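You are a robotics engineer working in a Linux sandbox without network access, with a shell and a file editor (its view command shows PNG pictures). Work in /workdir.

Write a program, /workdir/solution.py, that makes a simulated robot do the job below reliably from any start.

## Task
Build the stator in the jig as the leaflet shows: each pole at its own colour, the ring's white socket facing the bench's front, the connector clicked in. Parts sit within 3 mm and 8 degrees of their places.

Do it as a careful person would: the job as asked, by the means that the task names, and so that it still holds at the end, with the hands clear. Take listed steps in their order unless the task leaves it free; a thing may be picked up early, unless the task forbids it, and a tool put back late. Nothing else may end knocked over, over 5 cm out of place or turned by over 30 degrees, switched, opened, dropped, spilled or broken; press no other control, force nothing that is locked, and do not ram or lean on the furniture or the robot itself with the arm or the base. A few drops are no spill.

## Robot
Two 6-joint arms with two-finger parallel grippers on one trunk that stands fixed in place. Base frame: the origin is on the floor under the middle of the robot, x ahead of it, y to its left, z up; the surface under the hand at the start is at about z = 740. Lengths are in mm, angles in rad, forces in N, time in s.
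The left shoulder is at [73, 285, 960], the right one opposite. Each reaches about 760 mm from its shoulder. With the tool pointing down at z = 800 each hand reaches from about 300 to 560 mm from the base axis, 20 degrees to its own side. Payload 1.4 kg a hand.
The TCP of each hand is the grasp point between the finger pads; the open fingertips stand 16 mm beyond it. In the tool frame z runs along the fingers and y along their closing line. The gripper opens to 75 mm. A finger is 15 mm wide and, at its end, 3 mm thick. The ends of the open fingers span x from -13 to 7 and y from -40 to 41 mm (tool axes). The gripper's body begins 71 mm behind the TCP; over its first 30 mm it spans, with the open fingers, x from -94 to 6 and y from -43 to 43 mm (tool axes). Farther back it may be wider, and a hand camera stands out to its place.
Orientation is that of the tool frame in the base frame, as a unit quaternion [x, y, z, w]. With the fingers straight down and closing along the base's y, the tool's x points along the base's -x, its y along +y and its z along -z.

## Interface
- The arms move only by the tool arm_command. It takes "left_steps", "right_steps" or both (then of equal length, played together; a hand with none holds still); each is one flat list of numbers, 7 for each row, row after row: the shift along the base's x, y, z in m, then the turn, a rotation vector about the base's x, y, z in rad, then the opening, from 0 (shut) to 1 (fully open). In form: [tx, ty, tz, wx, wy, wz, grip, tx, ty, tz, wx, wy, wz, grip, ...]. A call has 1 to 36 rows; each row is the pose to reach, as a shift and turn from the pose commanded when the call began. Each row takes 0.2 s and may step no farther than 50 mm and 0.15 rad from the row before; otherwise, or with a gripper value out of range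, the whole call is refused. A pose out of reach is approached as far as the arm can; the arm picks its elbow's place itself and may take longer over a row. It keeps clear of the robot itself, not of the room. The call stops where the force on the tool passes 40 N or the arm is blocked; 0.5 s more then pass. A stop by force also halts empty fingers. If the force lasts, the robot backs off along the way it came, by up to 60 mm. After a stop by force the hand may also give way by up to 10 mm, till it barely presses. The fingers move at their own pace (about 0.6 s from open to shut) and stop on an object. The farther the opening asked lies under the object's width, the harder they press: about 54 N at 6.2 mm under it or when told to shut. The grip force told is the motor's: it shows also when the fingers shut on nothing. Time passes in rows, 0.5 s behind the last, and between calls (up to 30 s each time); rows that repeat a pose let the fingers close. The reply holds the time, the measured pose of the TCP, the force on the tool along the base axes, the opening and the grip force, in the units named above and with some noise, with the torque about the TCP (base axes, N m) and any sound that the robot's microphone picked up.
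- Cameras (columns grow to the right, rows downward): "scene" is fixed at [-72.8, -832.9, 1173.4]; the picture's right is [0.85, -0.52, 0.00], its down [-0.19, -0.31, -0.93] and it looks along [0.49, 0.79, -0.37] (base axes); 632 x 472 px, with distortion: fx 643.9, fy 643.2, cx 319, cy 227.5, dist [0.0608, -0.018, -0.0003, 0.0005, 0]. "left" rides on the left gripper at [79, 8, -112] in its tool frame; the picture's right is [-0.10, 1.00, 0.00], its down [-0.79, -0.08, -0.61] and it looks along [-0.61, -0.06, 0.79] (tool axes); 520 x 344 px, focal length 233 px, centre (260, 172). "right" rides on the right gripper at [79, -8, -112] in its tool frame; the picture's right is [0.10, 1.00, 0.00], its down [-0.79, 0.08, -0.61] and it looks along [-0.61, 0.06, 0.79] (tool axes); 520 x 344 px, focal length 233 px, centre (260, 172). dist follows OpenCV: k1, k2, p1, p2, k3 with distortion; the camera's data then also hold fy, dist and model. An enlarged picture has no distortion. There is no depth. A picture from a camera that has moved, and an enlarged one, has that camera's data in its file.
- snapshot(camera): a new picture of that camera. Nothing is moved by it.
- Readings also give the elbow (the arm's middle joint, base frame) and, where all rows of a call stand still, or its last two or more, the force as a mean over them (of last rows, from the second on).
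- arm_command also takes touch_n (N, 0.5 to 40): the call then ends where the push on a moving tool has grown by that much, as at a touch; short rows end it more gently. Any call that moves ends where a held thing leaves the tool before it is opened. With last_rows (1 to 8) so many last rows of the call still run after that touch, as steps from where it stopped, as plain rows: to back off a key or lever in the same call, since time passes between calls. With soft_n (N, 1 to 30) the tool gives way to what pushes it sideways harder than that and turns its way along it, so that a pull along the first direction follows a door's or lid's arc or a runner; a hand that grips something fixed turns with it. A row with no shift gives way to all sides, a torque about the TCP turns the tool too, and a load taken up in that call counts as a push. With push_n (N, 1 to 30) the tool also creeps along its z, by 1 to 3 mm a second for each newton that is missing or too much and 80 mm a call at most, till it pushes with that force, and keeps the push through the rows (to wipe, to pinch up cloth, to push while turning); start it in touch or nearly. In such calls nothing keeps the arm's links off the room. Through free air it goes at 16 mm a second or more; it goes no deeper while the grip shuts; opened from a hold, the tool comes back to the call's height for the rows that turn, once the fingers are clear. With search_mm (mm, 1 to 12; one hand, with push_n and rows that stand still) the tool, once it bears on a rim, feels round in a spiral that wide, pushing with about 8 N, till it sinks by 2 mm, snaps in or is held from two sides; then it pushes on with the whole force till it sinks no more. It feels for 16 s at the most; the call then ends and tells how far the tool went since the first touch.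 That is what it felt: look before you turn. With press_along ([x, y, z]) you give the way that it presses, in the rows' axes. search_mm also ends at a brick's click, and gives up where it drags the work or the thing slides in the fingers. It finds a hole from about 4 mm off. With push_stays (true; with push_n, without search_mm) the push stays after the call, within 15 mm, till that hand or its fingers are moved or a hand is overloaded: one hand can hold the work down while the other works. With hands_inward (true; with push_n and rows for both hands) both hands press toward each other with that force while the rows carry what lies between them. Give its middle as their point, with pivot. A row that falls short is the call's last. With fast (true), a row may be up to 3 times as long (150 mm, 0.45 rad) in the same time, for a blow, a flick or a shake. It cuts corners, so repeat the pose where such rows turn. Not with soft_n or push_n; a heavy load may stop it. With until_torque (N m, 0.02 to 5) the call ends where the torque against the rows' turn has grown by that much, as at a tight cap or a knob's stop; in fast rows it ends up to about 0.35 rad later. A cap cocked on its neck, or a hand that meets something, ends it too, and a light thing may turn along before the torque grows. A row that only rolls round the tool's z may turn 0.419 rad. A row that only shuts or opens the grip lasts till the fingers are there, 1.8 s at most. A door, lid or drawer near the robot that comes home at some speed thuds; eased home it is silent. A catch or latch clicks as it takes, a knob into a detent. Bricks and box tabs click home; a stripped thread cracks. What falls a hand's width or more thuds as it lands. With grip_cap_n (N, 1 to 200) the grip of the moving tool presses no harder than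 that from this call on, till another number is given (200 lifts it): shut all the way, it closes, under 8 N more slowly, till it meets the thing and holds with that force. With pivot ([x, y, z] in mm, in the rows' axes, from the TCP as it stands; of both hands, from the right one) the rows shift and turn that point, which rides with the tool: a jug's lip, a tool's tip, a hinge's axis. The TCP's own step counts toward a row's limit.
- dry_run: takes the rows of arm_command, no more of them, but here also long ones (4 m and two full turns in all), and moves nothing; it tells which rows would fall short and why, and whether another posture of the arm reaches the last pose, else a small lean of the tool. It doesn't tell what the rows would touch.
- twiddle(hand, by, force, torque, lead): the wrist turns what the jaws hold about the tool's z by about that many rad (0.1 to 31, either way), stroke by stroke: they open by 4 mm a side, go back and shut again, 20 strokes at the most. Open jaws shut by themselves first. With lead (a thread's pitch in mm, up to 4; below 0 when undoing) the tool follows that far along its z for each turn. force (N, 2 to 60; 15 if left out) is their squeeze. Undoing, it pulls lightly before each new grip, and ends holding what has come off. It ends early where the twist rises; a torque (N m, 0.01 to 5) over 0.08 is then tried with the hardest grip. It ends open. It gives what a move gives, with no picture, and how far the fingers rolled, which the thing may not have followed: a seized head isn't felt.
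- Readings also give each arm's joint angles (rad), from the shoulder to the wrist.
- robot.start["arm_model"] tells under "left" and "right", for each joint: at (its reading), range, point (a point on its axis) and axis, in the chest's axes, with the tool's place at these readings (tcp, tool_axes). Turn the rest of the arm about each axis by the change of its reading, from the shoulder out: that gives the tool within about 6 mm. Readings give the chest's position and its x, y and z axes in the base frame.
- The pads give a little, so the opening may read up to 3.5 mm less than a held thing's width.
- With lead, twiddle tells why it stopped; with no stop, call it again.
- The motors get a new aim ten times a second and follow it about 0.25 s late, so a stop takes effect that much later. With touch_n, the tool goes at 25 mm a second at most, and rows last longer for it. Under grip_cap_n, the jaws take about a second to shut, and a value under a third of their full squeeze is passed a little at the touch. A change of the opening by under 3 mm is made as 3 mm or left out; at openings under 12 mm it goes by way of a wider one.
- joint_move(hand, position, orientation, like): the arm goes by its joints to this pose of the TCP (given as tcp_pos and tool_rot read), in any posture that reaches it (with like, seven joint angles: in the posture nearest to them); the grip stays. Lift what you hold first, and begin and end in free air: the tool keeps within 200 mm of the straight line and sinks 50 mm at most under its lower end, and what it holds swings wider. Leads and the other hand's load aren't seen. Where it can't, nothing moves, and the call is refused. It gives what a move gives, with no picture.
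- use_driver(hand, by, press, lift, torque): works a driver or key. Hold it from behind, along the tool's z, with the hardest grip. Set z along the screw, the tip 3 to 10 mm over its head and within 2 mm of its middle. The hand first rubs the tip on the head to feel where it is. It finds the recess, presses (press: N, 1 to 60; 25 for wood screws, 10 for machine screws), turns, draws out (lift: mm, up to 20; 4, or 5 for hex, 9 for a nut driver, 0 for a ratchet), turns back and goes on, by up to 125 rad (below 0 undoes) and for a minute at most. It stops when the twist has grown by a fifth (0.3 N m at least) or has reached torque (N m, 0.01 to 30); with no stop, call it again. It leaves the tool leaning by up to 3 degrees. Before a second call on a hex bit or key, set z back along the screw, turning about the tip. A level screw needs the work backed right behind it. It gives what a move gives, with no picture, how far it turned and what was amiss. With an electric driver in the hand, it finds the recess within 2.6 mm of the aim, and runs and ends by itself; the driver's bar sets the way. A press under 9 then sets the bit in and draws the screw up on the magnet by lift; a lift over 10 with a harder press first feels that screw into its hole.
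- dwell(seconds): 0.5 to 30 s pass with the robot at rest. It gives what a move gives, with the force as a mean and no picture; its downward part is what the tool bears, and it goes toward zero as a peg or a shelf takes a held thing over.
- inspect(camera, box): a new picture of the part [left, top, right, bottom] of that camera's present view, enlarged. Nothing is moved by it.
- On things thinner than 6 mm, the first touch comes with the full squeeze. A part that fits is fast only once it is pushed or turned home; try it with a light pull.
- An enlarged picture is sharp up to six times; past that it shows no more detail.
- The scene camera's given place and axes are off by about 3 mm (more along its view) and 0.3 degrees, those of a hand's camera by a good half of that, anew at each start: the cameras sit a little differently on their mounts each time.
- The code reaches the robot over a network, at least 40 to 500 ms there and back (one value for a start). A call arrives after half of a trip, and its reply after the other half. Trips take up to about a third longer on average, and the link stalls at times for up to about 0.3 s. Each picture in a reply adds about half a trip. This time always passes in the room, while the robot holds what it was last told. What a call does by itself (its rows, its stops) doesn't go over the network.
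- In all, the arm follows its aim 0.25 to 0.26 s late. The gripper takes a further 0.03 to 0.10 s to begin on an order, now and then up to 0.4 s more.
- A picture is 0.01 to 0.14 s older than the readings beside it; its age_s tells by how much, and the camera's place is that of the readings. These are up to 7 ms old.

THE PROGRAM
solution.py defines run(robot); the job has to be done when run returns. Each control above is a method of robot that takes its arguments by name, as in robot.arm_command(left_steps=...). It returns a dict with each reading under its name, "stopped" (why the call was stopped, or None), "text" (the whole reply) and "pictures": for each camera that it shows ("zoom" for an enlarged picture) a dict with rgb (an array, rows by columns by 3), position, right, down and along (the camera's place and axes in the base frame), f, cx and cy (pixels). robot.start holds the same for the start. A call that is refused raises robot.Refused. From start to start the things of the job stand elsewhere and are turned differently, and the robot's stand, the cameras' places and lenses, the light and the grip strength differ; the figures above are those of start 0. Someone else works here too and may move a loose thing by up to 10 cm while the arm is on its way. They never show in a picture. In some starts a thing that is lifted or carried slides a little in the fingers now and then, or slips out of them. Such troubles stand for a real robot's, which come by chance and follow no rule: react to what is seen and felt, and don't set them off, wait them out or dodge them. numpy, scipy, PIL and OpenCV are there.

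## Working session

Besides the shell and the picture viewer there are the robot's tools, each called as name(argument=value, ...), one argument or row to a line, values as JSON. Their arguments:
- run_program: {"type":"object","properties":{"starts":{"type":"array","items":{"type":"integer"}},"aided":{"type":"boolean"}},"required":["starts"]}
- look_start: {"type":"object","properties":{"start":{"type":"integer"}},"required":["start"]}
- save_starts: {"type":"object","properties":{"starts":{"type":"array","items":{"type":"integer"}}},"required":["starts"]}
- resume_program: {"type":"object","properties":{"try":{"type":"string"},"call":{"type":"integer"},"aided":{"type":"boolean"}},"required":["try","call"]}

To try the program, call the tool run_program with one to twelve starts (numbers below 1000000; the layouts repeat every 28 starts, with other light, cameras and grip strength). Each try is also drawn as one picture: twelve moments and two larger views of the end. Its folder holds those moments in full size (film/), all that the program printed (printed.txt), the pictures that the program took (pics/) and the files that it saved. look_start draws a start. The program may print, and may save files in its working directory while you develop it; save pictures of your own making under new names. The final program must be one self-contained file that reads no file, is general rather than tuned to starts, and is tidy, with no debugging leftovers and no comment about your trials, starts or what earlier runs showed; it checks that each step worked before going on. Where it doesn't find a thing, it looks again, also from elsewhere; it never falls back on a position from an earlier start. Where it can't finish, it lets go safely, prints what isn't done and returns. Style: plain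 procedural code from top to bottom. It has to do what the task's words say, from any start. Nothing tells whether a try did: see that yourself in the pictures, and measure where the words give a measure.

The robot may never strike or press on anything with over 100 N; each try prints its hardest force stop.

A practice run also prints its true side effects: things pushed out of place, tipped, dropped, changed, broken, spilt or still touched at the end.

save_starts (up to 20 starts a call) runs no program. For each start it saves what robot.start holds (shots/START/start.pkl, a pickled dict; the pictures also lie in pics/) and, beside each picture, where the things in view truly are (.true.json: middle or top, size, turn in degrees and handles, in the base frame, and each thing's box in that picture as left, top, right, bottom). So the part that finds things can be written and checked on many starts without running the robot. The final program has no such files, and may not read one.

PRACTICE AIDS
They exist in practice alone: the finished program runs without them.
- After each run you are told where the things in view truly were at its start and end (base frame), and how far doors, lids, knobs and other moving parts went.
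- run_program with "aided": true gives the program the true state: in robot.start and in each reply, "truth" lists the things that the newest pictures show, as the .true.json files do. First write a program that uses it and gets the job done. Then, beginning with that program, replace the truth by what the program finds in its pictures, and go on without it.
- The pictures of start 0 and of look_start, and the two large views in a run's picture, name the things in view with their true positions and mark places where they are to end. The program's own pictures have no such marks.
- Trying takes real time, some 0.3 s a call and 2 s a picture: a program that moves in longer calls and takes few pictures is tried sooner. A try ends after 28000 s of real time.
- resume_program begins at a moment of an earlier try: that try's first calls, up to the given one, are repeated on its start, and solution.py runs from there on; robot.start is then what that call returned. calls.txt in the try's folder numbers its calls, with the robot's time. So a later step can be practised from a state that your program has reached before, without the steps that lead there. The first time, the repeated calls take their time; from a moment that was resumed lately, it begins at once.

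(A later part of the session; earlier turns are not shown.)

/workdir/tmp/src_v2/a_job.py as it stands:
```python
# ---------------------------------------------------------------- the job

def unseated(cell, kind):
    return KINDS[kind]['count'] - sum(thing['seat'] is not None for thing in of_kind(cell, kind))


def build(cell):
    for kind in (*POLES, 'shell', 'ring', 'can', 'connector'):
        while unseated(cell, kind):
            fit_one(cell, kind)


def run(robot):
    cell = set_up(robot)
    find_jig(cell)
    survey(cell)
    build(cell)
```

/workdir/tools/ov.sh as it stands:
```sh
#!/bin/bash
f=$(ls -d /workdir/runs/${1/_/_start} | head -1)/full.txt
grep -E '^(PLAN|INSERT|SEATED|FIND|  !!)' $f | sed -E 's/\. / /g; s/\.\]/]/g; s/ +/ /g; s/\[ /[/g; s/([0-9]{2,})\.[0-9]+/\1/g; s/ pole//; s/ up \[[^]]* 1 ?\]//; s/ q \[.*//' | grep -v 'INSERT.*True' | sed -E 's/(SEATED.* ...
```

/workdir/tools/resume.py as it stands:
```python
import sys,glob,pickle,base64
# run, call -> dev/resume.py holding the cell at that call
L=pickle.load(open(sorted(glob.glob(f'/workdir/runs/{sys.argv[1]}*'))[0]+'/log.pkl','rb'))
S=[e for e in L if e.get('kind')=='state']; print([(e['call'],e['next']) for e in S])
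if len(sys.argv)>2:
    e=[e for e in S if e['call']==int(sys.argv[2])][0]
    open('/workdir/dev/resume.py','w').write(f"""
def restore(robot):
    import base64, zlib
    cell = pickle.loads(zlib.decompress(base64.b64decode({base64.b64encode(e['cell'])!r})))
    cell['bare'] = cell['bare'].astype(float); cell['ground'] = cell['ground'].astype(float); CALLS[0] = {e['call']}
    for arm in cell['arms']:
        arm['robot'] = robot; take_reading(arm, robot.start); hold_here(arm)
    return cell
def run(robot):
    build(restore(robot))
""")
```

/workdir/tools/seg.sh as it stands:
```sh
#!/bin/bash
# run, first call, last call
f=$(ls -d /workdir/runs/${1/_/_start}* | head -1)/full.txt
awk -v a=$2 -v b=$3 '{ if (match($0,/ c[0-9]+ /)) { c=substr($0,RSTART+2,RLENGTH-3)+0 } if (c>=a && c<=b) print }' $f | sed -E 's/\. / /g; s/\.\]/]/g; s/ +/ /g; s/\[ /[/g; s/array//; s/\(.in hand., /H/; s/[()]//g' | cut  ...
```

```bash
cd /workdir && cat src/9_handling.py src/a_job.py
```

```text
# ---------------------------------------------------------------- picking and fitting

GRIP_FORCE, HARDEST_PUSH = 25, 33
# The way into its seat for each kind, as (outward, above) in the seat's frame: stations to pass, and the mouth,
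# where it meets the rim; how closely to line up there (mm and rad); and the height to let go at.
WAYS = {**{name: {'stations': [(8, 37), (6, 13)], 'mouth': (0.3, 6), 'slack': [0.6, 0.35, 1.5, 0.02, 0.03, 0.025],
                  'let go': height} for name, height in zip(POLES, (3, 4.5, 4.5))},
        'shell': {'stations': [(0, 32)], 'mouth': (0, 19), 'slack': [0.5, 0.5, 1.8, 0.02, 0.02, 0.1], 'let go': 2.5},
        'ring': {'stations': [(0, 17)], 'mouth': (0, 4), 'slack': [0.5, 0.5, 1.8, 0.02, 0.02, 0.025], 'let go': 1.8},
        'can': {'stations': [(0, 44)], 'mouth': (0, 26), 'slack': [0.5, 0.5, 1.8, 0.018, 0.018, 0.1], 'let go': 3},
        'connector': {'stations': [(0, 27), (0, 13)], 'mouth': (0, 4), 'slack': [0.5, 0.45, 1.8, 0.03, 0.03, 0.025],
                      'let go': 1.2}}
HOVER = 3.2


def close_in(arm, now, goal, scale):
    """One move toward the goal, of a frame that rides with the tool. Tells whether it was there already."""
    if np.abs(scale @ offset(goal, now)).max() < 1:
        return True
    if near(now, goal, [8, 8, 8, 0.04, 0.04, 0.08]):
        tap(arm, now, goal, scale)
    else:
        glide(arm, goal @ inv(now) @ tool_pose(arm))
    return False


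def reach_round(cell, arm, thing, grasp):
    """Lowers the open fingers round the thing. Tells whether they got there."""
    rider, easing = inv(grasp['tool']) @ grasp['spot'], np.array([0.12, 0.1, 0.16, 0.003, 0.003, 0.003])
    for height, slack in ((grasp['depth'] + 5, [3, 2, 3, 0.04, 0.04, 0.06]), (0, [1.3, 1.2, 0.7, 0.035, 0.035, 0.04])):
        for attempt in range(16):
            goal = shift(z=height) @ thing['T'] @ grasp['spot']
            if close_in(arm, tool_pose(arm) @ rider, goal, gauge(goal, slack + attempt * easing)):
                break
            if not sight_thing(cell, arm, thing, 6) and not sight_thing(cell, arm, thing, 14):
                return False
        else:
            return False
    return True


def rise(arm, height):
    glide(arm, shift(z=height) @ tool_pose(arm))


def holds(arm, grasp):
    return grasp['width'] - 4.5 < arm['gap'] < grasp['width'] + 3


def let_go(arm, grasp, room=7):
    arm['load'] = None
    set_opening(arm, grasp['width'] + room)
    rise(arm, grasp['depth'] + 16)


def centred(arm, thing, grasp):
    """The thing's pose in the hand once the fingers have pushed it to their middle, and square to them."""
    spot = inv(grasp['tool']) @ grasp['spot']
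    kept = [1, 0, 1, 1, 1, 1] if thing['kind'] == 'ring' else [1, 0, 1, 0, 1, 0]
    return nudged(spot, offset(inv(tool_pose(arm)) @ thing['T'] @ grasp['spot'], spot) * kept) @ inv(grasp['spot'])


def take_hold(cell, arm, thing, grasp):
    """Shuts the fingers on the thing. Tells whether they hold it."""
    take_turn(cell, arm)
    arm['opening'] = grasp['gap']
    travel(cell, arm, shift(z=grasp['depth'] + 24) @ as_it_rests(thing) @ grasp['tool'])
    if on_jig(cell, thing):
        sight_jig(cell, arm)
    if not sight_thing(cell, arm, thing, 24) or not reach_round(cell, arm, thing, grasp):
        rise(arm, 20)
        return False
    set_opening(arm, 0, grip_cap_n=GRIP_FORCE)
    thing['in hand'] = centred(arm, thing, grasp)
    arm['load'], arm['grasp'] = thing, grasp
    if not holds(arm, grasp):
        let_go(arm, grasp)
    return bool(arm['load'])


def pick(cell, arm, thing, grasp):
    """Takes the thing up. Tells whether the hand holds it."""
    if take_hold(cell, arm, thing, grasp):
        rise(arm, 12)
        if not holds(arm, grasp) or not sight_load(cell, arm):
            let_go(arm, grasp)
    return bool(arm['load'])


def host_of(cell, thing):
    return of_kind(cell, 'ring' if thing['kind'] == 'connector' else 'jig')[0]


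def watch(cell, arm, grasp):
    """Looks where the held thing is against what it goes into. Tells whether it saw both."""
    seen, host = holds(arm, grasp) and sight_load(cell, arm) and sight_jig(cell, arm), host_of(cell, arm['load'])
    if seen and host is not cell['jig']:
        sight_thing(cell, arm, host, 3)
    return seen


def steer(cell, arm, grasp, place, slack, hover=0.0):
    """Brings the held thing to where the shoulder alone would lower it onto the goal, that far above it.
    Tells whether it got there."""
    for attempt in range(20):
        now, goal = arm['load']['T'], host_of(cell, arm['load'])['T'] @ place
        slant = levers(arm, now)[:, 1]
        slant /= slant[2]
        shear = np.eye(6)
        shear[:, 2] = 2 * shear[:, 2] - slant
        if close_in(arm, now, nudged(goal, hover * slant), gauge(goal, slack) @ shear / (1 + attempt / 14)):
            return True
        if not watch(cell, arm, grasp):
            break
    return False


def dip(arm, depth):
    """Lowers the held thing by the shoulder alone, whose arc is known better than any move of several joints."""
    shoulder = np.eye(6)[1]
    q = arm['q'] - shoulder * depth / levers(arm, arm['load']['T'])[2, 1]
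    lead = friction(arm, DRAG, q, shoulder)
    play(arm, [arm['q'], q + 0.6 * lead, q + lead, q + lead, q])


def insert(cell, arm, seat, grasp):
    """Takes the held thing into its seat, deep enough to let go. Tells whether it is in."""
    thing = arm['load']
    way, host, plug = WAYS[thing['kind']], host_of(cell, thing), thing['kind'] == 'connector'
    place = inv(host['T']) @ seat
    stations = [place @ shift(out, 0, above) for out, above in way['stations']]
    if not travel(cell, arm, host['T'] @ stations[0] @ inv(thing['in hand'])) or not watch(cell, arm, grasp):
        return False
    roughly = np.maximum(way['slack'], [2.5, 1.8, 4, 0.02, 0.02, 0.04])
    if not all(steer(cell, arm, grasp, station, roughly) for station in stations):
        return False
    out, rim = way['mouth']
    for attempt in range(9 if plug else 5):
        aside = rz(2.4 * attempt)[0] * 0.3 * np.sqrt(attempt) * ((3, 0.5, 0) if plug else 1)
        if not steer(cell, arm, grasp, place @ shift(*aside + (out, 0, rim)), way['slack'], HOVER):
            return False
        seat = host['T'] @ place
        dip(arm, (thing['T'] - seat)[2, 3] - rim + 3)
        stalls, height = 0, rim
        while stalls < 2:
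            if not watch(cell, arm, grasp):
                return False
            before, height = height, (thing['T'] - seat)[2, 3]
            stalls += before - height < 0.7
            astray = not near(thing['T'], seat, [3, 2.4 if height < rim - 1 else 1.8, 99, 0.1, 0.1, 0.2])
            if astray and not plug:
                break
            if height < way['let go'] or (stalls == 2 and thing['kind'] in POLES and height < way['mouth'][1] - 0.9):
                return True
            if stalls < 2:
                glide(arm, seat @ shift(out, 0, max(height - 7, -3)) @ inv(thing['in hand']), 4)
        rim = np.clip(height, way['mouth'][1] - 1 if astray else 0, way['mouth'][1])
    return False


def set_down(cell, arm, goal, grasp):
    """Stands the held thing on the bench and lets go."""
    tool = goal @ inv(arm['load']['in hand'])
    if travel(cell, arm, shift(z=16) @ tool) and holds(arm, grasp) and sight_load(cell, arm):
        tool = goal @ inv(arm['load']['in hand'])
        glide(arm, shift(z=9) @ tool)
        glide(arm, shift(z=-6) @ tool, 3)
    let_go(arm, grasp, 16)


def put_aside(cell, arm, grasp):
    """Gets rid of whatever the hand still holds, at a free place on the bench."""
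    thing = arm['load']
    if not holds(arm, grasp):
        return let_go(arm, grasp)
    stops = [resting(thing['kind'], grasp['rest'], place, yaw)
             for place in free_places(cell, thing, 9) for yaw in np.radians(range(0, 360, 30))]
    obstacles = posts(cell, thing)
    set_down(cell, arm, min(stops, key=lambda stop: effort(cell, arm, stop, grasp, 'open', obstacles)), grasp)


def push(arm):
    """Pushes the held thing straight down, ever harder, till it is heard to snap in. Tells whether it was."""
    set_opening(arm, 0, grip_cap_n=2 * GRIP_FORCE)
    q, lead = arm['q'], -levers(arm, arm['load']['T'])[2] / STIFFNESS
    for force in range(8, 44, 4):
        reply = play(arm, [q + lead * (force - 2)] + [q + lead * force] * 3)
        heard = any(sound in reply['text'] for sound in ('snap', 'click'))
        if heard or reply['stopped'] or reply[arm['hand'] + '_ft_force'][2] > HARDEST_PUSH:
            break
    play(arm, np.linspace(arm['aim'], arm['q'], 6))
    return heard


# ---------------------------------------------------------------- the job

def loose(cell, kind):
    return [thing for thing in of_kind(cell, kind) if thing['seat'] is None]


def seats_for(cell, kind):
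    """The poses that would do for the next part of this kind; for the connector, before it is clicked in."""
    jig = cell['jig']['T']
    if kind in POLES:
        taken = [thing['seat'] for thing in of_kind(cell, kind) if thing['seat'] is not None]
        pockets = [jig @ pocket(k) for k in range(POLES.index(kind), 9, 3)]
        return [T for T in pockets if all(apart(T, other) > 5 for other in taken)]
    if kind == 'ring':
        return [max([jig @ pose(rz(k * np.pi / 2), 26 * UP) for k in range(4)], key=lambda T: T[0, 0])]
    if kind == 'connector':
        return [of_kind(cell, 'ring')[0]['T'] @ SOCKET @ pose(rz(turn), 2.4 * UP) for turn in (0, np.pi)]
    return [jig @ pose(rz(turn), {'shell': 7, 'can': 12}[kind] * UP) for turn in np.radians(range(0, 360, 30))]


def is_seated(cell, arm, thing, seat):
    """Looks whether the thing sits in its seat."""
    thing['T'] = seat
    slack = [3, 3, 1.8, 0.2, 0.2, 0.2] if thing['kind'] == 'connector' else [2.2, 2.2, 2, 0.1, 0.1, 0.1]
    return sight_thing(cell, arm, thing, 5) and near(thing['T'], seat, slack)


def make_move(cell, plan):
    """Carries out a plan. Tells whether the thing got to where it was meant to."""
    arm, thing, grasp, goal = plan['arm'], plan['thing'], plan['grasp'], plan['goal']
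    if not pick(cell, arm, thing, grasp):
        return False
    if not plan['seat']:
        set_down(cell, arm, goal, grasp)
        return sight_thing(cell, arm, thing, 10)
    if not insert(cell, arm, goal, grasp):
        put_aside(cell, arm, grasp)
        return False
    let_go(arm, grasp)
    if any(look(cell, arm) and is_seated(cell, arm, thing, goal) for look in (sight_jig, view_jig)):
        thing['seat'] = goal
    return thing['seat'] is not None


def out_of_place(cell, kinds):
    """Those fitted parts of these kinds that neither camera sees in their seats."""
    things = [thing for kind in kinds for thing in of_kind(cell, kind) if thing['seat'] is not None]
    for arm in nearest_arms(cell, cell['jig']):
        if things and view_jig(cell, arm):
            things = [thing for thing in things if not is_seated(cell, arm, thing, thing['seat'])]
    return things


def track_down(cell, things):
    """Finds things again; those that turn out to sit in a seat count as fitted."""
    find_again(cell, things)
    for thing in [thing for kind in ORDER for thing in loose(cell, kind) if on_jig(cell, thing)]:
        slack = [2.2, 2.2, 2, 0.07, 0.07, 4 if thing['kind'] in ('shell', 'can') else 0.1]
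        thing['seat'] = next((seat for seat in seats_for(cell, thing['kind']) if near(thing['T'], seat, slack)), None)


def take_stock(cell, plan):
    """After a move that failed, finds out where its part is and what else has moved."""
    arm, thing = plan['arm'], plan['thing']
    cell['failed'].append((arm['hand'], plan['grasp']['tool']))
    lost = [] if not on_jig(cell, thing) and sight_thing(cell, arm, thing, 10) else [thing]
    if thing['kind'] in POLES or (thing['kind'] == 'shell' and not lost):
        lost += out_of_place(cell, POLES)
    if lost:
        track_down(cell, lost)
    if len(cell['failed']) % 2 == 0:
        forget(cell, [thing for thing in cell['things'] if not on_jig(cell, thing)])
        survey(cell)


def fit_all(cell, kinds):
    """Fits the parts of these kinds in their order, but first any that lies about on the jig."""
    for _ in range(60):
        things = [thing for kind in kinds for thing in loose(cell, kind)]
        if not things:
            return
        things = [thing for thing in things if on_jig(cell, thing)][-1:] or loose(cell, things[0]['kind'])
        plan = plan_move(cell, things, seats_for(cell, things[0]['kind']))
        if len(cell['failed']) >= (9 if np.isfinite(plan['effort']) else 4):
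            break
        if np.isinf(plan['effort']) or not make_move(cell, plan):
            take_stock(cell, plan)
        elif plan['seat']:
            cell['failed'] = []
    raise RuntimeError(f"the {things[0]['kind']} could not be fitted")


def fit_poles(cell):
    """Fits the nine poles, and again any that the others have unsettled."""
    for _ in range(3):
        fit_all(cell, POLES)
        unsettled = out_of_place(cell, POLES)
        if not unsettled:
            return
        track_down(cell, unsettled)
    raise RuntimeError('the poles do not stay in their pockets')


def square_ring(cell, arm, grasp):
    """Turns the ring by the held connector till its socket faces the front."""
    ring, thing = of_kind(cell, 'ring')[0], arm['load']
    for _ in range(8):
        turn = offset(ring['seat'], ring['T'])[5]
        if abs(turn) < 0.05:
            break
        goal = ring['T'] @ pose(rz(np.clip(turn, -0.07, 0.07))) @ inv(ring['T']) @ thing['T']
        tap(arm, thing['T'], goal, gauge(goal, [0.5, 0.4, 1, 0.03, 0.03, 0.03]))
        if not watch(cell, arm, grasp):
            break


def click_in(cell):
    """Takes the connector from above where it stands in the socket, and pushes it home."""
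    thing = of_kind(cell, 'connector')[0]
    of_kind(cell, 'ring')[0]['mesh'] = ring_mesh(METAL)  # seen from low down, the socket is too shaded to look white
    for _ in range(4):
        fit_all(cell, ['connector'])
        plan = easiest(cell, thing, [thing['T']])
        arm, grasp = plan['arm'], plan['grasp']
        if np.isfinite(plan['effort']) and take_hold(cell, arm, thing, grasp):
            heard, seen = push(arm), watch(cell, arm, grasp)
            height = (thing['T'] - seats_for(cell, 'connector')[0])[2, 3]
            if seen:
                square_ring(cell, arm, grasp)
            thing['seat'] = thing['T'] if heard or height < 1.5 else None
            let_go(arm, grasp)
            if heard or (seen and height < -0.8):
                return
    raise RuntimeError('the connector would not click in')


def build(cell):
    fit_poles(cell)
    fit_all(cell, ORDER[:-1])
    click_in(cell)
    amiss = out_of_place(cell, ['ring', 'can', 'connector'])
    if amiss:
        raise RuntimeError('out of place at the last look: ' + ', '.join(thing['kind'] for thing in amiss))


def withdraw(cell):
    for arm in cell['arms']:
        with contextlib.suppress(arm['robot'].Refused):
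            if arm['load']:
                put_aside(cell, arm, arm['grasp'])
            park(cell, arm)


def run(robot):
    cell = set_up(robot)
    try:
        find_jig(cell)
        survey(cell)
        build(cell)
        print('The stator is built.')
    except (RuntimeError, robot.Refused) as trouble:
        undone = [kind for kind in ORDER if loose(cell, kind) or kind in missing(cell)]
        print(f"Not finished: {trouble}. Not fitted: {', '.join(undone) or 'nothing'}.")
    withdraw(cell)
```

```bash
cd /workdir && cat dev/debug.py && cat lib.py && cat ed.py mk.sh seg.sh ov.sh && cat see.py resume.py; ls; ls -d tries* runs* 2>/dev/null
```

```text
# ======== development hooks
import pickle, time, traceback
np.set_printoptions(precision=2, suppress=True, linewidth=200)
LOG = []; NPIC = [0]; CALLS = [0]
def deg(o): return np.r_[o[:3], np.degrees(o[3:])]
def draw(view, mesh, T, others=(), s=1.5, txt=''):
    im = cv2.resize(np.clip(view['rgb'], 0, 255).astype(np.uint8), None, fx=s, fy=s, interpolation=cv2.INTER_CUBIC)
    l = outline(view, mesh, T, others)
    if len(l['points']):
        uv = project(view, apply(T, l['points']))[0]; px, cl = trace(view, l, T, 2)
        for u, p, c in zip(uv, px, cl):
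            ok = c > 0.15 and np.linalg.norm(u - p) < 1.2
            cv2.circle(im, tuple(int(x) for x in np.rint((u + .5) * s - .5)), 1, (0, 255, 0) if ok else (255, 0, 255), -1)
    cv2.putText(im, txt, (4, 14), 0, 0.5, (255, 255, 0), 1, 16)
    return im
_measure, _play, _tap, _follow, _make_view = measure, play, tap, follow, make_view
LAST = {}
def make_view(picture, gain, T):
    NPIC[0] += 1
    LAST['pic'] = dict(n=NPIC[0], jpg=cv2.imencode('.jpg', picture['rgb'][..., ::-1], [1, 95, cv2.IMWRITE_JPEG_SAMPLING_FACTOR, cv2.IMWRITE_JPEG_SAMPLING_FACTOR_444])[1], f=picture['f'], cx=picture['cx'], cy=picture['cy'], gain=np.array(gain), T=T.copy(), call=CALLS[0])
    LOG.append(dict(kind='pic', **LAST['pic']))
    return _make_view(picture, gain, T)
def measure(cell, arm, thing, guesses, search, doubt, level=True, **o):
    T0 = thing['T'].copy()
    T, q = _measure(cell, arm, thing, guesses, search, doubt, level=level, **o); RES.clear()
    LOG.append(dict(kind='measure', n=NPIC[0], what=thing['kind'], T0=T0, guesses=guesses, T=T, q=q, search=search, doubt=doubt, level=level, tool=tool_pose(arm), gap=arm['gap'], hand=arm['hand'], joints=arm['q'].copy(), bias=arm['bias'].copy(), held=thing is arm['load'],
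                    others=[(t['kind'], t['T'].copy()) for t in cell['things'] if t is not thing and apart(t['T'], T0) < 160]))
    print(f"    #{NPIC[0]} {thing['kind']} q={q:.2f}", deg(offset(T, T0)), ('in hand', (inv(tool_pose(arm)) @ T)[:3, 3]) if thing is arm['load'] else '')
    return T, q
def play(arm, aims, **o):
    q0 = arm['q'].copy(); r = _play(arm, aims, **o)
    LOG.append(dict(kind='play', hand=arm['hand'], q0=q0, aims=np.array(aims), q=arm['q'].copy(), kick=arm['kick'].copy(), f=r[arm['hand'] + '_ft_force'], gap=arm['gap'], t=r['t'], call=CALLS[0]))
    extra = [l for l in r['text'].split('\n') if not l.startswith(('t:', 'left', 'right', 'chest'))]
    if r['stopped'] or extra: print('  !! call', CALLS[0], extra)
    return r
def tap(arm, now, goal, slack):
    q0 = arm['q'].copy(); r = _tap(arm, now, goal, slack)
    print(f'   tap c{CALLS[0]} miss', deg(gauge(goal, np.ones(6)) @ offset(goal, now)), 'want', np.rint((LOG[-1]['aims'][-1] - q0) * 1e3), 'got', np.rint((arm['q'] - q0) * 1e3), 'gap', arm['gap'])
    return r
def follow(arm, path):
    r = _follow(arm, path)
    print(f"   move c{CALLS[0]} t={LOG[-1]['t']} {arm['hand']} rows", len(path), 'to', tool_pose(arm)[:3, 3], 'err', np.rint((arm['q'] - path[-1]) * 1e3), (tool_pose(arm) - tool_pose(arm, path[-1]))[:3, 3], 'gap', arm['gap'])
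    return r
_dip = dip
def dip(arm, depth):
    q0 = arm['q'].copy(); _dip(arm, depth); print(f'   dip c{CALLS[0]}', round(depth, 1), np.rint((arm['q'] - q0) * 1e3))
_insert, _watch = insert, watch
def insert(cell, arm, seat, grasp):
    LAST['seat'] = inv(host_of(cell, arm['load'])['T']) @ seat; r = _insert(cell, arm, seat, grasp); print(f'INSERT c{CALLS[0]}', r); return r
def watch(cell, arm, grasp):
    r = _watch(cell, arm, grasp); print(f'     at #{NPIC[0]}', deg(offset(inv(host_of(cell, arm['load'])['T'] @ LAST['seat']) @ arm['load']['T'], np.eye(4))), '' if r else 'LOST'); return r
_plan_move, _is_seated, _identify, _askew_fit = plan_move, is_seated, identify, askew_fit
def plan_move(cell, things, seats):
    checkpoint(cell, things[0]['kind']); t = time.time(); p = _plan_move(cell, things, seats); th = p['thing']
    print(f"PLAN c{CALLS[0]}", th['kind'], middle(th), 'up', th['T'][2, :3], p['arm']['hand'], ('seat' if p['seat'] else 'bench') + '*' * p['grasp']['spare'], p['goal'][:3, 3], 'effort', round(p['effort'], 2), 'z', (as_it_rests(th) @ p['grasp']['tool'])[:3, 2], (p['goal'] @ p['grasp']['tool'])[:3, 2], 'q', joints_for(p['arm'], p['goal'] @ p['grasp']['tool']), round(time.time() - t, 1))
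    return p
def is_seated(cell, arm, thing, seat):
    before = deg(offset(inv(seat) @ thing['T'], np.eye(4)))
    r = _is_seated(cell, arm, thing, seat); print(f'SEATED c{CALLS[0]}', thing['kind'], r, 'released at', before, 'now', deg(offset(inv(seat) @ thing['T'], np.eye(4)))); return r
_identify_jig, _best_fit = identify_jig, best_fit
RES = []
def best_fit(*a, **o):
    r = _best_fit(*a, **o); RES.append(r); return r
def askew_fit(*a):
    r = _askew_fit(*a); RES.append(r); print('    askew', round(r[1], 2), r[0][:3, 3], r[0][:3, 2]); return r
def note(cell, arm, kind, place, r):
    print(f'    #{NPIC[0]} identify', kind, place, r is not None, np.array([q for T, q in RES]))
    T, q = max(RES, key=lambda x: x[1]); RES.clear()
    if T is not None:
        LOG.append(dict(kind='measure', n=NPIC[0], what=kind, place=place, T=T, q=q, tool=tool_pose(arm), gap=arm['gap'], hand=arm['hand'], joints=arm['q'].copy(), bias=arm['bias'].copy(), others=[(t['kind'], t['T'].copy()) for t in cell['things'] if apart(t['T'], T) < 160 and not (kind == 'jig' == t['kind'])]))
    return r
def identify(cell, arm, kind, place, **o): return note(cell, arm, kind, place, _identify(cell, arm, kind, place, **o))
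def identify_jig(cell, arm, place): return note(cell, arm, 'jig', place, _identify_jig(cell, arm, place))
def snap(cell):
    return pickle.dumps(dict(cell, bare=cell['bare'].astype(np.float16), ground=cell['ground'].astype(np.float16), **{'wide ground': cell['wide ground'].astype(np.float16)}, arms=[{k: v for k, v in a.items() if k not in ('robot', 'grasp')} for a in cell['arms']]))
def checkpoint(cell, kind):
    import zlib
    LOG.append(dict(kind='state', call=CALLS[0], next=kind, cell=zlib.compress(snap(cell))))
_find_again, _survey = find_again, survey
def find_again(cell, things):
    print(f'FIND c{CALLS[0]} again', *[x for t in things for x in (t['kind'], middle(t))]); _find_again(cell, things); print(f'FIND c{CALLS[0]} found', *[x for t in cell['things'][-len(things):] for x in (middle(t), t['T'][2, :3])])
def survey(cell):
    print(f'FIND c{CALLS[0]} survey'); _survey(cell); print(f'FIND c{CALLS[0]} surveyed', [(t['kind'][:3], *np.rint(middle(t)).astype(int).tolist()) for t in cell['things']])
class Counter:
    def __init__(self, robot): self.r = robot
    def __getattr__(self, k):
        a = getattr(self.r, k)
        if k in ('arm_command', 'inspect', 'snapshot', 'dwell', 'dry_run', 'joint_move'): CALLS[0] += 1
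        return a
_run = run
import builtins
OUT = open('full.txt', 'w')
def print(*a):
    builtins.print(*a, file=OUT, flush=True)
    if not str(a[0]).startswith(('   ', 'INSERT', 'PLAN', 'SEATED', 'FIND')): builtins.print(*a)
def run(robot):
    t = time.time(); c = time.process_time()
    try: _run(Counter(robot))
    except Exception: print(traceback.format_exc()[-600:])
    print('wall', round(time.time() - t), 'cpu', round(time.process_time() - c), 'calls', CALLS[0])
    pickle.dump(LOG, open('log.pkl', 'wb'))
dev
full.txt
mk.sh
pics
runs
shots
solution.py
src
start0
tmp
tools
runscat: lib.py: No such file or directory
```

```bash
cd /workdir && ls tools dev; for f in tools/lib.py tools/ed.py mk.sh tools/seg.sh tools/ov.sh tools/see.py tools/resume.py; do echo "=== $f"; cat $f; done; ls runs | tail -12
```

```text
dev:
debug.py
e10.py
e11.py
e13.py
e14.py
e15.py
e16.py
e17.py
e9.py
exp.py
kin.py
resume.py
shapes0.py
vis.py

tools:
dips.py
ed.py
ident.py
ins.py
lib.py
mont.py
ov.sh
plot.py
resume.py
see.py
seg.sh
showlog.py
tapfit.py
tapfit2.py
trackjig.py
=== tools/lib.py
import os; os.environ["OPENBLAS_NUM_THREADS"]="1"
import sys, glob, pickle, time; sys.path[:0]=['/workdir/tools']
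from plot import panel, grid as pgrid
for _f in sorted(glob.glob('/workdir/src/*.py')): exec(compile(open(_f).read(),_f,'exec'))
np.set_printoptions(precision=2,suppress=True,linewidth=190)
_d=open('/workdir/dev/debug.py').read(); exec(_d[_d.index('def deg'):_d.index('_measure, _play')])
def rundir(r): return sorted(glob.glob(f'/workdir/runs/{r}*' if '_' not in r else f'/workdir/runs/{r.replace("_","_start") if "start" not in r else r}'))[0]
def loadlog(r): return [{'kind':None,**e} for e in pickle.load(open(rundir(r)+'/log.pkl','rb'))]
def topic(e): return dict(rgb=cv2.imdecode(e['jpg'],1)[...,::-1],f=e['f'],cx=e['cx'],cy=e['cy'])
def toview(e): return make_view(topic(e),e['gain'],e['T'])
def others_of(m): return [moved(finger_mesh(m['gap']),m['tool'])]+[moved(KINDS[k]['mesh'],T) for k,T in m['others']]
import zlib
def states(r): return [e for e in loadlog(r) if e['kind']=='state']
def tocell(e):
    c=pickle.loads(zlib.decompress(e['cell'])); c['bare']=c['bare'].astype(float); c['ground']=c['ground'].astype(float); return c
def plan_img(cell,s=2):
    g=cell['ground']-BENCH_Z
    im=np.dstack([np.clip(g*4,0,255),cell['bare']*160,np.clip(g*1,0,255)]).astype(np.uint8)
    im=cv2.resize(im,None,fx=s,fy=s,interpolation=cv2.INTER_NEAREST)
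    for t in cell['things']:
        m=middle(t); c=(int((m[1]+640)/2*s),int((m[0]-100)/2*s)); cv2.circle(im,c,int(KINDS[t['kind']]['radius']/2*s),(255,255,255),1)
    im=np.ascontiguousarray(im[::-1,::-1])
    for t in cell['things']:
        m=middle(t); c=(im.shape[1]-int((m[1]+640)/2*s),im.shape[0]-int((m[0]-100)/2*s))
        if t['seat'] is None: cv2.putText(im,t['kind'][:3],(c[0]+6,c[1]),0,0.35,(255,255,0),1,16)
    return im
=== tools/ed.py
def sub(p,*pairs):
    s=open(p).read()
    for a,b in pairs:
        assert s.count(a)==1,(p,a,s.count(a)); s=s.replace(a,b)
    open(p,'w').write(s)
def cut(p,a,b,new):
    s=open(p).read(); i=s.index(a); j=s.index(b,i) if b else len(s); open(p,'w').write(s[:i]+new+s[j:])
=== mk.sh
#!/bin/sh
cd /workdir && cat src/*.py "$@" dev/debug.py > solution.py && python3 -c "exec(open('solution.py').read())"
=== tools/seg.sh
#!/bin/bash
# run, first call, last call
f=$(ls -d /workdir/runs/${1/_/_start}* | head -1)/full.txt
awk -v a=$2 -v b=$3 '{ if (match($0,/ c[0-9]+ /)) { c=substr($0,RSTART+2,RLENGTH-3)+0 } if (c>=a && c<=b) print }' $f | sed -E 's/\. / /g; s/\.\]/]/g; s/ +/ /g; s/\[ /[/g; s/array//; s/\(.in hand., /H/; s/[()]//g' | cut -c1-${4:-150}
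=== tools/ov.sh
#!/bin/bash
f=$(ls -d /workdir/runs/${1/_/_start} | head -1)/full.txt
grep -E '^(PLAN|INSERT|SEATED|FIND|  !!)' $f | sed -E 's/\. / /g; s/\.\]/]/g; s/ +/ /g; s/\[ /[/g; s/([0-9]{2,})\.[0-9]+/\1/g; s/ pole//; s/ up \[[^]]* 1 ?\]//; s/ q \[.*//' | grep -v 'INSERT.*True' | sed -E 's/(SEATED.*True) released at \[[^ ]+ [^ ]+ ([^ ]+).*/\1 \2/' | cut -c1-${2:-150}
=== tools/see.py
exec(open('/workdir/tools/lib.py').read())
L=loadlog(sys.argv[1]); cols=int(sys.argv[2]); s=float(sys.argv[3])
P={e['n']:e for e in L if e['kind']=='pic'}; M={e['n']:e for e in L if e['kind']=='measure'}
ns=[]
for a in sys.argv[4:]:
    if a=='whole': ns+=[n for n in P if P[n]['f']<240]
    elif '-' in a: x,y=map(int,a.split('-')); ns+=range(x,y+1)
    else: ns.append(a)
ims=[]
for n in ns:
    raw=str(n).endswith('r'); n=int(str(n).rstrip('r'))
    v=toview(P[n])
    if n in M and not raw: m=M[n]; ims.append(draw(v,KINDS[m['what']]['mesh'],m['T'],others_of(m),s,f"{n} {m['what']} {m['q']:.2f}"))
    else:
        im=cv2.resize(np.clip(topic(P[n])['rgb']*P[n]['gain'],0,255).astype(np.uint8),None,fx=s,fy=s,interpolation=cv2.INTER_CUBIC); cv2.putText(im,str(n),(4,14),0,0.5,(255,255,0),1,16); ims.append(im)
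pgrid(ims,cols,'/workdir/tmp/a.png')
=== tools/resume.py
import sys,glob,pickle,base64
# run, call -> dev/resume.py holding the cell at that call
L=pickle.load(open(sorted(glob.glob(f'/workdir/runs/{sys.argv[1]}*'))[0]+'/log.pkl','rb'))
S=[e for e in L if e.get('kind')=='state']; print([(e['call'],e['next']) for e in S])
if len(sys.argv)>2:
    e=[e for e in S if e['call']==int(sys.argv[2])][0]
    open('/workdir/dev/resume.py','w').write(f"""
def restore(robot):
    import base64, zlib
    cell = pickle.loads(zlib.decompress(base64.b64decode({base64.b64encode(e['cell'])!r})))
    cell['bare'] = cell['bare'].astype(float); cell['ground'] = cell['ground'].astype(float); CALLS[0] = {e['call']}
    for arm in cell['arms']:
        arm['robot'] = robot; take_reading(arm, robot.start); hold_here(arm)
    return cell
def run(robot):
    build(restore(robot))
""")
023_start12
023_start2
023_start4
023_start7
024_start12
024_start13
024_start2
024_start29
024_start3
024_start4
024_start5
024_start7
```

```bash
cd /workdir && cp -r src tmp/src_v4 && tools/seg.sh 024_13 685 900 170 | tail -40; tools/ov.sh 024_29 | tail -22
```

```text
 move c696 t=850.4 right rows 6 to [461.15 -49.2 843.59] err [0 5 -1 3 -0 -0] [-0.66 -0.44 -1.84] gap 24.1
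 move c697 t=853.5 right rows 9 to [477.52 -48.51 872.56] err [-2 11 -21 11 0 1] [1.17 -0.24 -0.2 ] gap 75.0
 #407 identify jig [488 -48 760] True [0.99]
 #408 ring q=0.93 [0.32 -0.67 -1.55 -0.14 0.11 -2.58] 
SEATED c700 ring True released at [0.45 -1 -1.08 0.12 -0.02 0.71] now [0.27 -0.69 -1.55 -0.13 0.12 -2.58]
 #409 can q=0.75 [-0.16 -1.05 -0.08 -0.04 -0.12 0.55] 
SEATED c701 can True released at [0.07 -0.9 -0.21 -0.07 -0.02 0.51] now [0.32 -1.02 -0.08 0.02 -0.12 0.55]
 #410 connector q=0.40 [0.97 0.51 -0.59 -0.05 -0.03 0.86] 
SEATED c702 connector False released at [0 0 0 0 0 0] now [0 0 0 0 0 0]
 move c703 t=862.5 right rows 22 to [223.36 -450.98 999.57] err [-2 1 -10 -12 -4 -0] [4.14 -3.1 2.39] gap 75.0
 move c704 t=868.5 left rows 24 to [466.83 -41.22 873.87] err [-0 -2 -2 -6 -1 -1] [1.52 -1.3 1.75] gap 75.0
 #412 identify jig [490 -46 760] True [0.96]
 #413 connector q=0.41 [1.41 -0.9 -2.54 -0.01 0.11 -0.05] 
SEATED c707 connector False released at [0 0 0 0 0 0] now [0 0 0 0 0 0]
Not finished: out of place at the last look: connector Not fitted: nothing.
 move c708 t=876.5 left rows 24 to [210.16 421.14 1003.05] err [-2 -9 1 2 -0 -2] [-0.53 -1.05 1.44] gap 75.0
wall 1093 cpu 139 calls 708
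PLAN c447 shell [534 -225 749] right seat [437 -150 761 ] effort 1.21 z [0.25 0.07 -0.97] [0.25 0.06 -0.97]
SEATED c479 shell True -0.72
PLAN c479 ring [330 -364 745 ] right seat [437 -150 780 ] effort 0.46 z [0 0 -1] [0 0 -1]
SEATED c512 ring True -0.02
PLAN c512 can [405 -236 757] right seat [437 -150 766 ] effort 0.39 z [0.08 -0.02 -1 ] [0.02 0.08 -1 ]
SEATED c560 can True -0.35
PLAN c560 connector [403 -333 744] up [1 0 -0] right seat [413 -150 792] effort 7.57 z [-0.25 0.07 -0.97] [0.97 -0.02 -0.26]
SEATED c690 connector False released at [1.95 -4.91 1.94 -0.04 -0.61 -13] now [0 0 0 0 0 0]
SEATED c694 connector False released at [0 0 0 0 0 0] now [0 0 0 0 0 0]
FIND c694 again connector [413 -150 802]
FIND c698 found [345 -148 744] [1 -0 0]
PLAN c698 connector [345 -148 744] up [1 -0 0] right bench* [323 -140 744 ] effort 7.62 z [0 0 -1] [-0 0 -1]
PLAN c717 connector [317 -132 742] up [1 -0.01 -0 ] right seat [413 -144 793] effort 7.19 z [0.29 -0.5 -0.82] [0.79 -0.22 -0.57]
SEATED c793 connector False released at [-5.4 1.68 0.65 2.77 -0.4 4.4 ] now [-5.07 1.47 -1.37 0.1 -0.1 4.46]
SEATED c797 connector False released at [-5.07 1.47 -1.37 0.1 -0.1 4.46] now [0 0 0 0 0 0]
FIND c797 again connector [413 -144 803]
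FIND c835 found [428 -146 785] [0.14 0.35 0.93]
FIND c835 survey
FIND c854 surveyed [('jig', 437, -150, 758), ('red', 448, -132, 767), ('red', 448, -168, 767), ('yel', 421, -163, 767), ('yel', 434, -129, 767), ('blu
PLAN c854 connector [428 -146 785] up [0.14 0.35 0.93] left seat [419 -144 793] effort inf z [-0.58 -0.65 -0.49] [0.74 -0.21 -0.64]
FIND c854 again connector [428 -146 785]
FIND c895 survey
```

```bash
cd /workdir && python3 tools/see.py 024_13 3 1.0 407 408 409 410 410r 413
```

```text
(no output)
```

View /workdir/tmp/a.png

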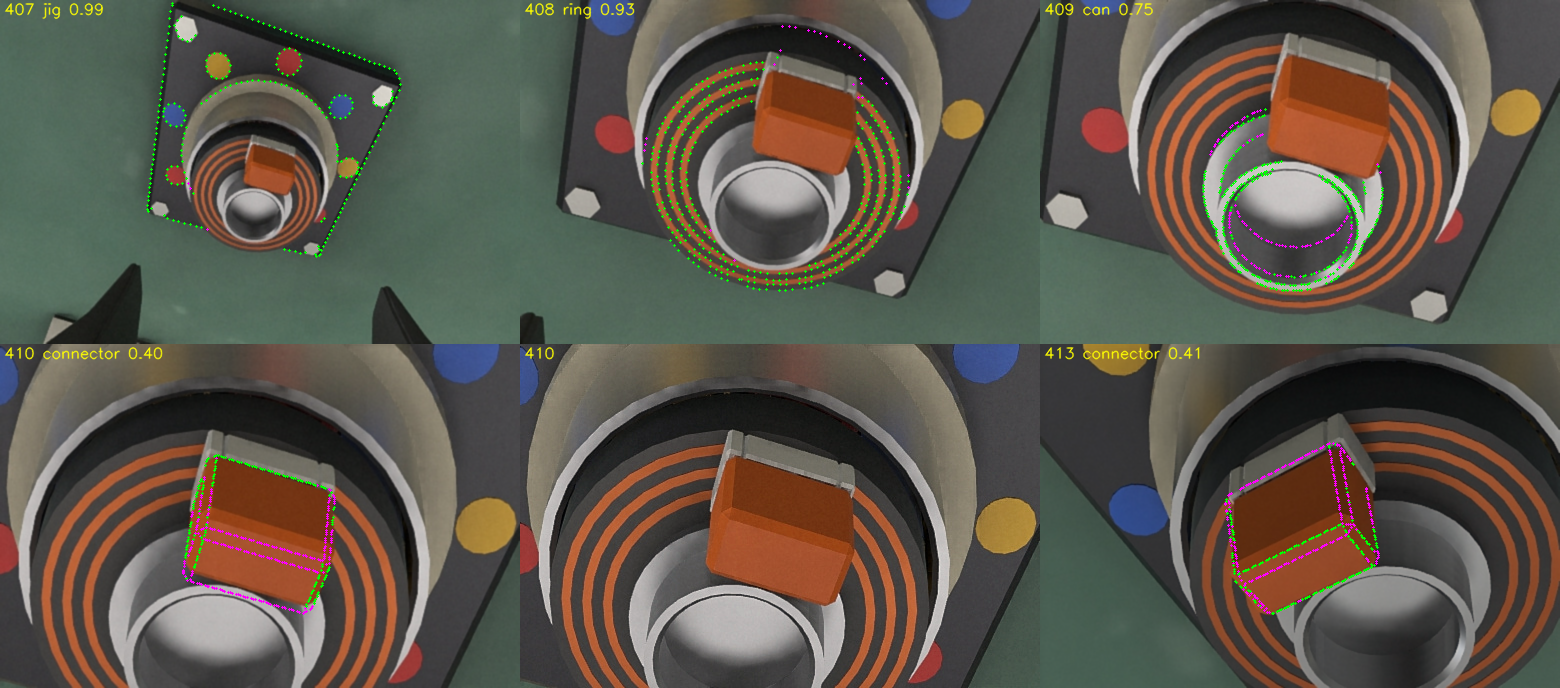

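```bash
cd /workdir && tools/seg.sh 024_29 730 797 130 | grep -v jig | cut -c1-110
```

```text
 move c730 t=951.5 right rows 42 to [399.69 -142.86 839.45] err [-5 1 0 4 -5 -3] [-0.14 -1.74 -1.31] gap 16.3
 #447 connector q=0.68 [0.69 -0.15 -0.06 -0 0 0 ] H[7.86, 0.04, 23.59]
 #449 ring q=0.86 [5.76 0.16 -0.01 0.05 -0.08 5.96] 
 at #449 [6.44 1.49 27.54 0.59 -0.42 -5.83] 
 move c734 t=955.2 right rows 5 to [404.26 -147.06 839.25] err [-7 2 -2 7 -3 4] [0.25 -2.48 -1.51] gap 16.3
 #450 connector q=0.69 [0.09 -0.01 -0.01 -0 0 0 ] H[7.82, 0.04, 23.67]
 #452 ring q=0.83 [0.15 0.13 0.01 -0.06 -0.04 -3.96] 
 at #452 [-1.18 3.5 26.33 -0.1 -0.39 3.48] 
 tap c738 miss [1.18 -3.5 0.67 0.1 0.39 -3.48] want [15 7 -13 17 29 39] got [13 7 -7 14 21 40] gap 16.3
 #453 connector q=0.66 [0.02 -0 -0 -0 0 0 ] H[7.8 , 0.05, 23.69]
 #455 ring q=0.88 [0.01 -0.07 0.02 0 -0.04 4.29] 
 at #455 [1.17 -0.44 25.15 -0.79 -0.32 -2.23] 
 move c742 t=962.0 right rows 4 to [403.05 -146.25 825.28] err [-5 -1 2 6 -8 1] [-0.91 -1.6 -1.44] gap 16.3
 #456 connector q=0.68 [0.04 -0 -0 -0 0 0 ] H[7.78, 0.05, 23.73]
 #458 ring q=0.79 [0.18 0.1 0.06 0.01 0 -0.03] 
 at #458 [0.71 2.66 11.47 0.01 -0.54 0.04] 
 tap c746 miss [-0.71 -2.66 1.53 -0.01 0.54 -0.04] want [4 0 0 -10 0 -4] got [2 0 0 -14 0 -5] gap 16.3
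 #459 connector q=0.70 [-0.02 -0 -0 -0 0 0 ] H[7.79, 0.04, 23.71]
 #461 ring q=0.77 [0 -0.02 -0.03 -0.01 0.05 0.01] 
 at #461 [-0.29 -1.06 13.63 -0.3 0.13 0.52] 
 tap c750 miss [-0.58 0.2 -6.44 -0.03 0.22 -0.52] want [0 20 0 -16 4 7] got [0 19 0 -14 2 7] gap 16.3
 #462 connector q=0.68 [0.02 -0 0 -0 -0 0 ] H[7.78, 0.04, 23.72]
 #464 ring q=0.70 [0.15 -0.02 0.04 -0 0.02 -0.01] 
 at #464 [-0.21 -0.9 8.53 -0.34 -0.02 0.2 ] 
 tap c754 miss [-0.72 -0.02 -1.34 0.01 0.36 -0.2 ] want [0 7 0 -9 3 0] got [0 9 0 -10 3 0] gap 16.3
 #465 connector q=0.68 [-0.05 0.01 -0 -0 0 0 ] H[7.81, 0.04, 23.68]
 #467 ring q=0.68 [-0.12 0.01 0.07 0.03 -0 -4.19] 
 at #467 [-1.01 0.54 6.58 -0.3 0.14 4.27] 
 tap c758 miss [0.12 -1.55 0.61 -0.05 0.19 -4.27] want [0 -2 0 4 5 50] got [-2 -6 0 0 0 50] gap 16.3
 #468 connector q=0.67 [0.02 -0 0 -0 0 0 ] H[7.8 , 0.05, 23.7 ]
 #470 ring q=0.75 [-0.03 -0.11 -0.05 -0.03 -0.01 4.16] 
 at #470 [-1.91 -3.44 8.84 -2.89 0.32 -1.69] 
 move c762 t=978.2 right rows 4 to [405.67 -144.47 820.29] err [-3 2 -0 -2 -4 1] [0.54 -0.49 -0.66] gap 16.3
 #471 connector q=0.67 [-0.05 0.01 -0 -0 0 0 ] H[7.83, 0.04, 23.66]
 #473 ring q=0.68 [-0.11 0.12 0.07 -0.01 0.02 4.18] 
 at #473 [-1.73 -2 6.36 -0.49 0.29 -4.22] 
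 tap c766 miss [0.71 1.13 0.85 0.17 0.06 4.23] want [0 -5 0 3 -9 -50] got [0 -8 0 2 -9 -55] gap 16.3
 #474 connector q=0.67 [0.02 0 0 -0 -0 0 ] H[7.82, 0.05, 23.67]
 #476 ring q=0.67 [0.28 0.02 -0.1 -0 -0.01 0.04] 
 at #476 [-1.63 -1.43 8.91 1.55 0.25 -2.05] 
 tap c770 miss [0.64 0.59 -1.7 -1.87 0.11 2.04] want [0 4 0 0 0 -2] got [0 3 -2 0 0 -2] gap 16.3
 #477 connector q=0.65 [-0.23 0.02 -0.01 -0 0 -0 ] H[7.95, 0.04, 23.49]
 #479 ring q=0.74 [-0.17 0.01 0.03 0.03 -0 -4.2 ] 
 at #479 [-1.23 0.53 7.81 1.77 0.19 2.24] 
 tap c774 miss [0.29 -1.45 -0.62 -2.1 0.16 -2.25] want [0 0 0 0 0 33] got [0 0 2 0 0 33] gap 16.3
 #480 connector q=0.67 [-0.01 -0 -0 -0 0 -0 ] H[7.96, 0.03, 23.48]
 #482 ring q=0.68 [0.08 -0.05 0.02 -0 0.02 -4.41] 
 at #482 [-1.07 0.38 7.75 0.22 0.2 5.52] 
 move c778 t=991.3 right rows 4 to [406.17 -139.87 820.56] err [-0 1 3 -10 -9 -9] [0.12 1.29 -0.45] gap 16.3
 #483 connector q=0.64 [0.17 -0.03 0.01 -0 0 0 ] H[7.86, 0.04, 23.62]
 #485 ring q=0.73 [-0.04 -0.13 0.02 -0.03 -0.01 4.45] 
 at #485 [-1.11 -2.53 5.44 -0.38 0.12 -4 ] 
 tap c782 miss [0.16 1.55 1.77 0.02 0.21 4 ] want [0 -5 0 0 -5 -50] got [-2 -5 0 0 -7 -57] gap 16.3
 #486 connector q=0.69 [0.04 -0 0 -0 -0 -0 ] H[7.83, 0.05, 23.66]
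 #488 ring q=0.81 [-0.05 0.03 -0 0.02 -0.02 -0.05] 
 at #488 [-1.34 -1.12 7.53 1.91 0.08 -1.88] 
 dip c786 6.5 [2 18 0 0 2 -2]
 #489 connector q=0.79 [0.07 -0 -0.01 -0 0 0 ] H[7.79, 0.06, 23.72]
 #491 ring q=0.70 [0.14 0.08 0.02 -0.01 -0.01 -6.66] 
 at #491 [0.47 3.75 0.54 2.77 -0.52 4.83] 
INSERT c789 True
 move c791 t=1003.0 right rows 5 to [404.02 -143.69 837.31] err [0 2 -1 -3 -2 0] [0.47 0.71 -0.22] gap 24.3
 #493 connector q=0.85 [4.5 -2.76 -1.38 -0.06 0.12 4.46] 
SEATED c793 connector False released at [-5.4 1.68 0.65 2.77 -0.4 4.4 ] now [-5.07 1.47 -1.37 0.1 -0.1 4.46]
 move c794 t=1009.4 right rows 20 to [457.39 -146.29 871.31] err [-2 -3 3 -1 4 1] [0.36 -1.49 0.61] gap 75.0
 #496 connector q=0.41 [3.5 -2.48 -1.03 -0.03 -0.02 0.55] 
SEATED c797 connector False released at [-5.07 1.47 -1.37 0.1 -0.1 4.46] now [0 0 0 0 0 0]
FIND c797 again connector [413.41 -144.8 803.81]
```

```bash
cd /workdir && python3 tools/see.py 024_29 3 1.0 449r 455 464 476 488r 491r 493r 496r 495r
```

```text
(no output)
```

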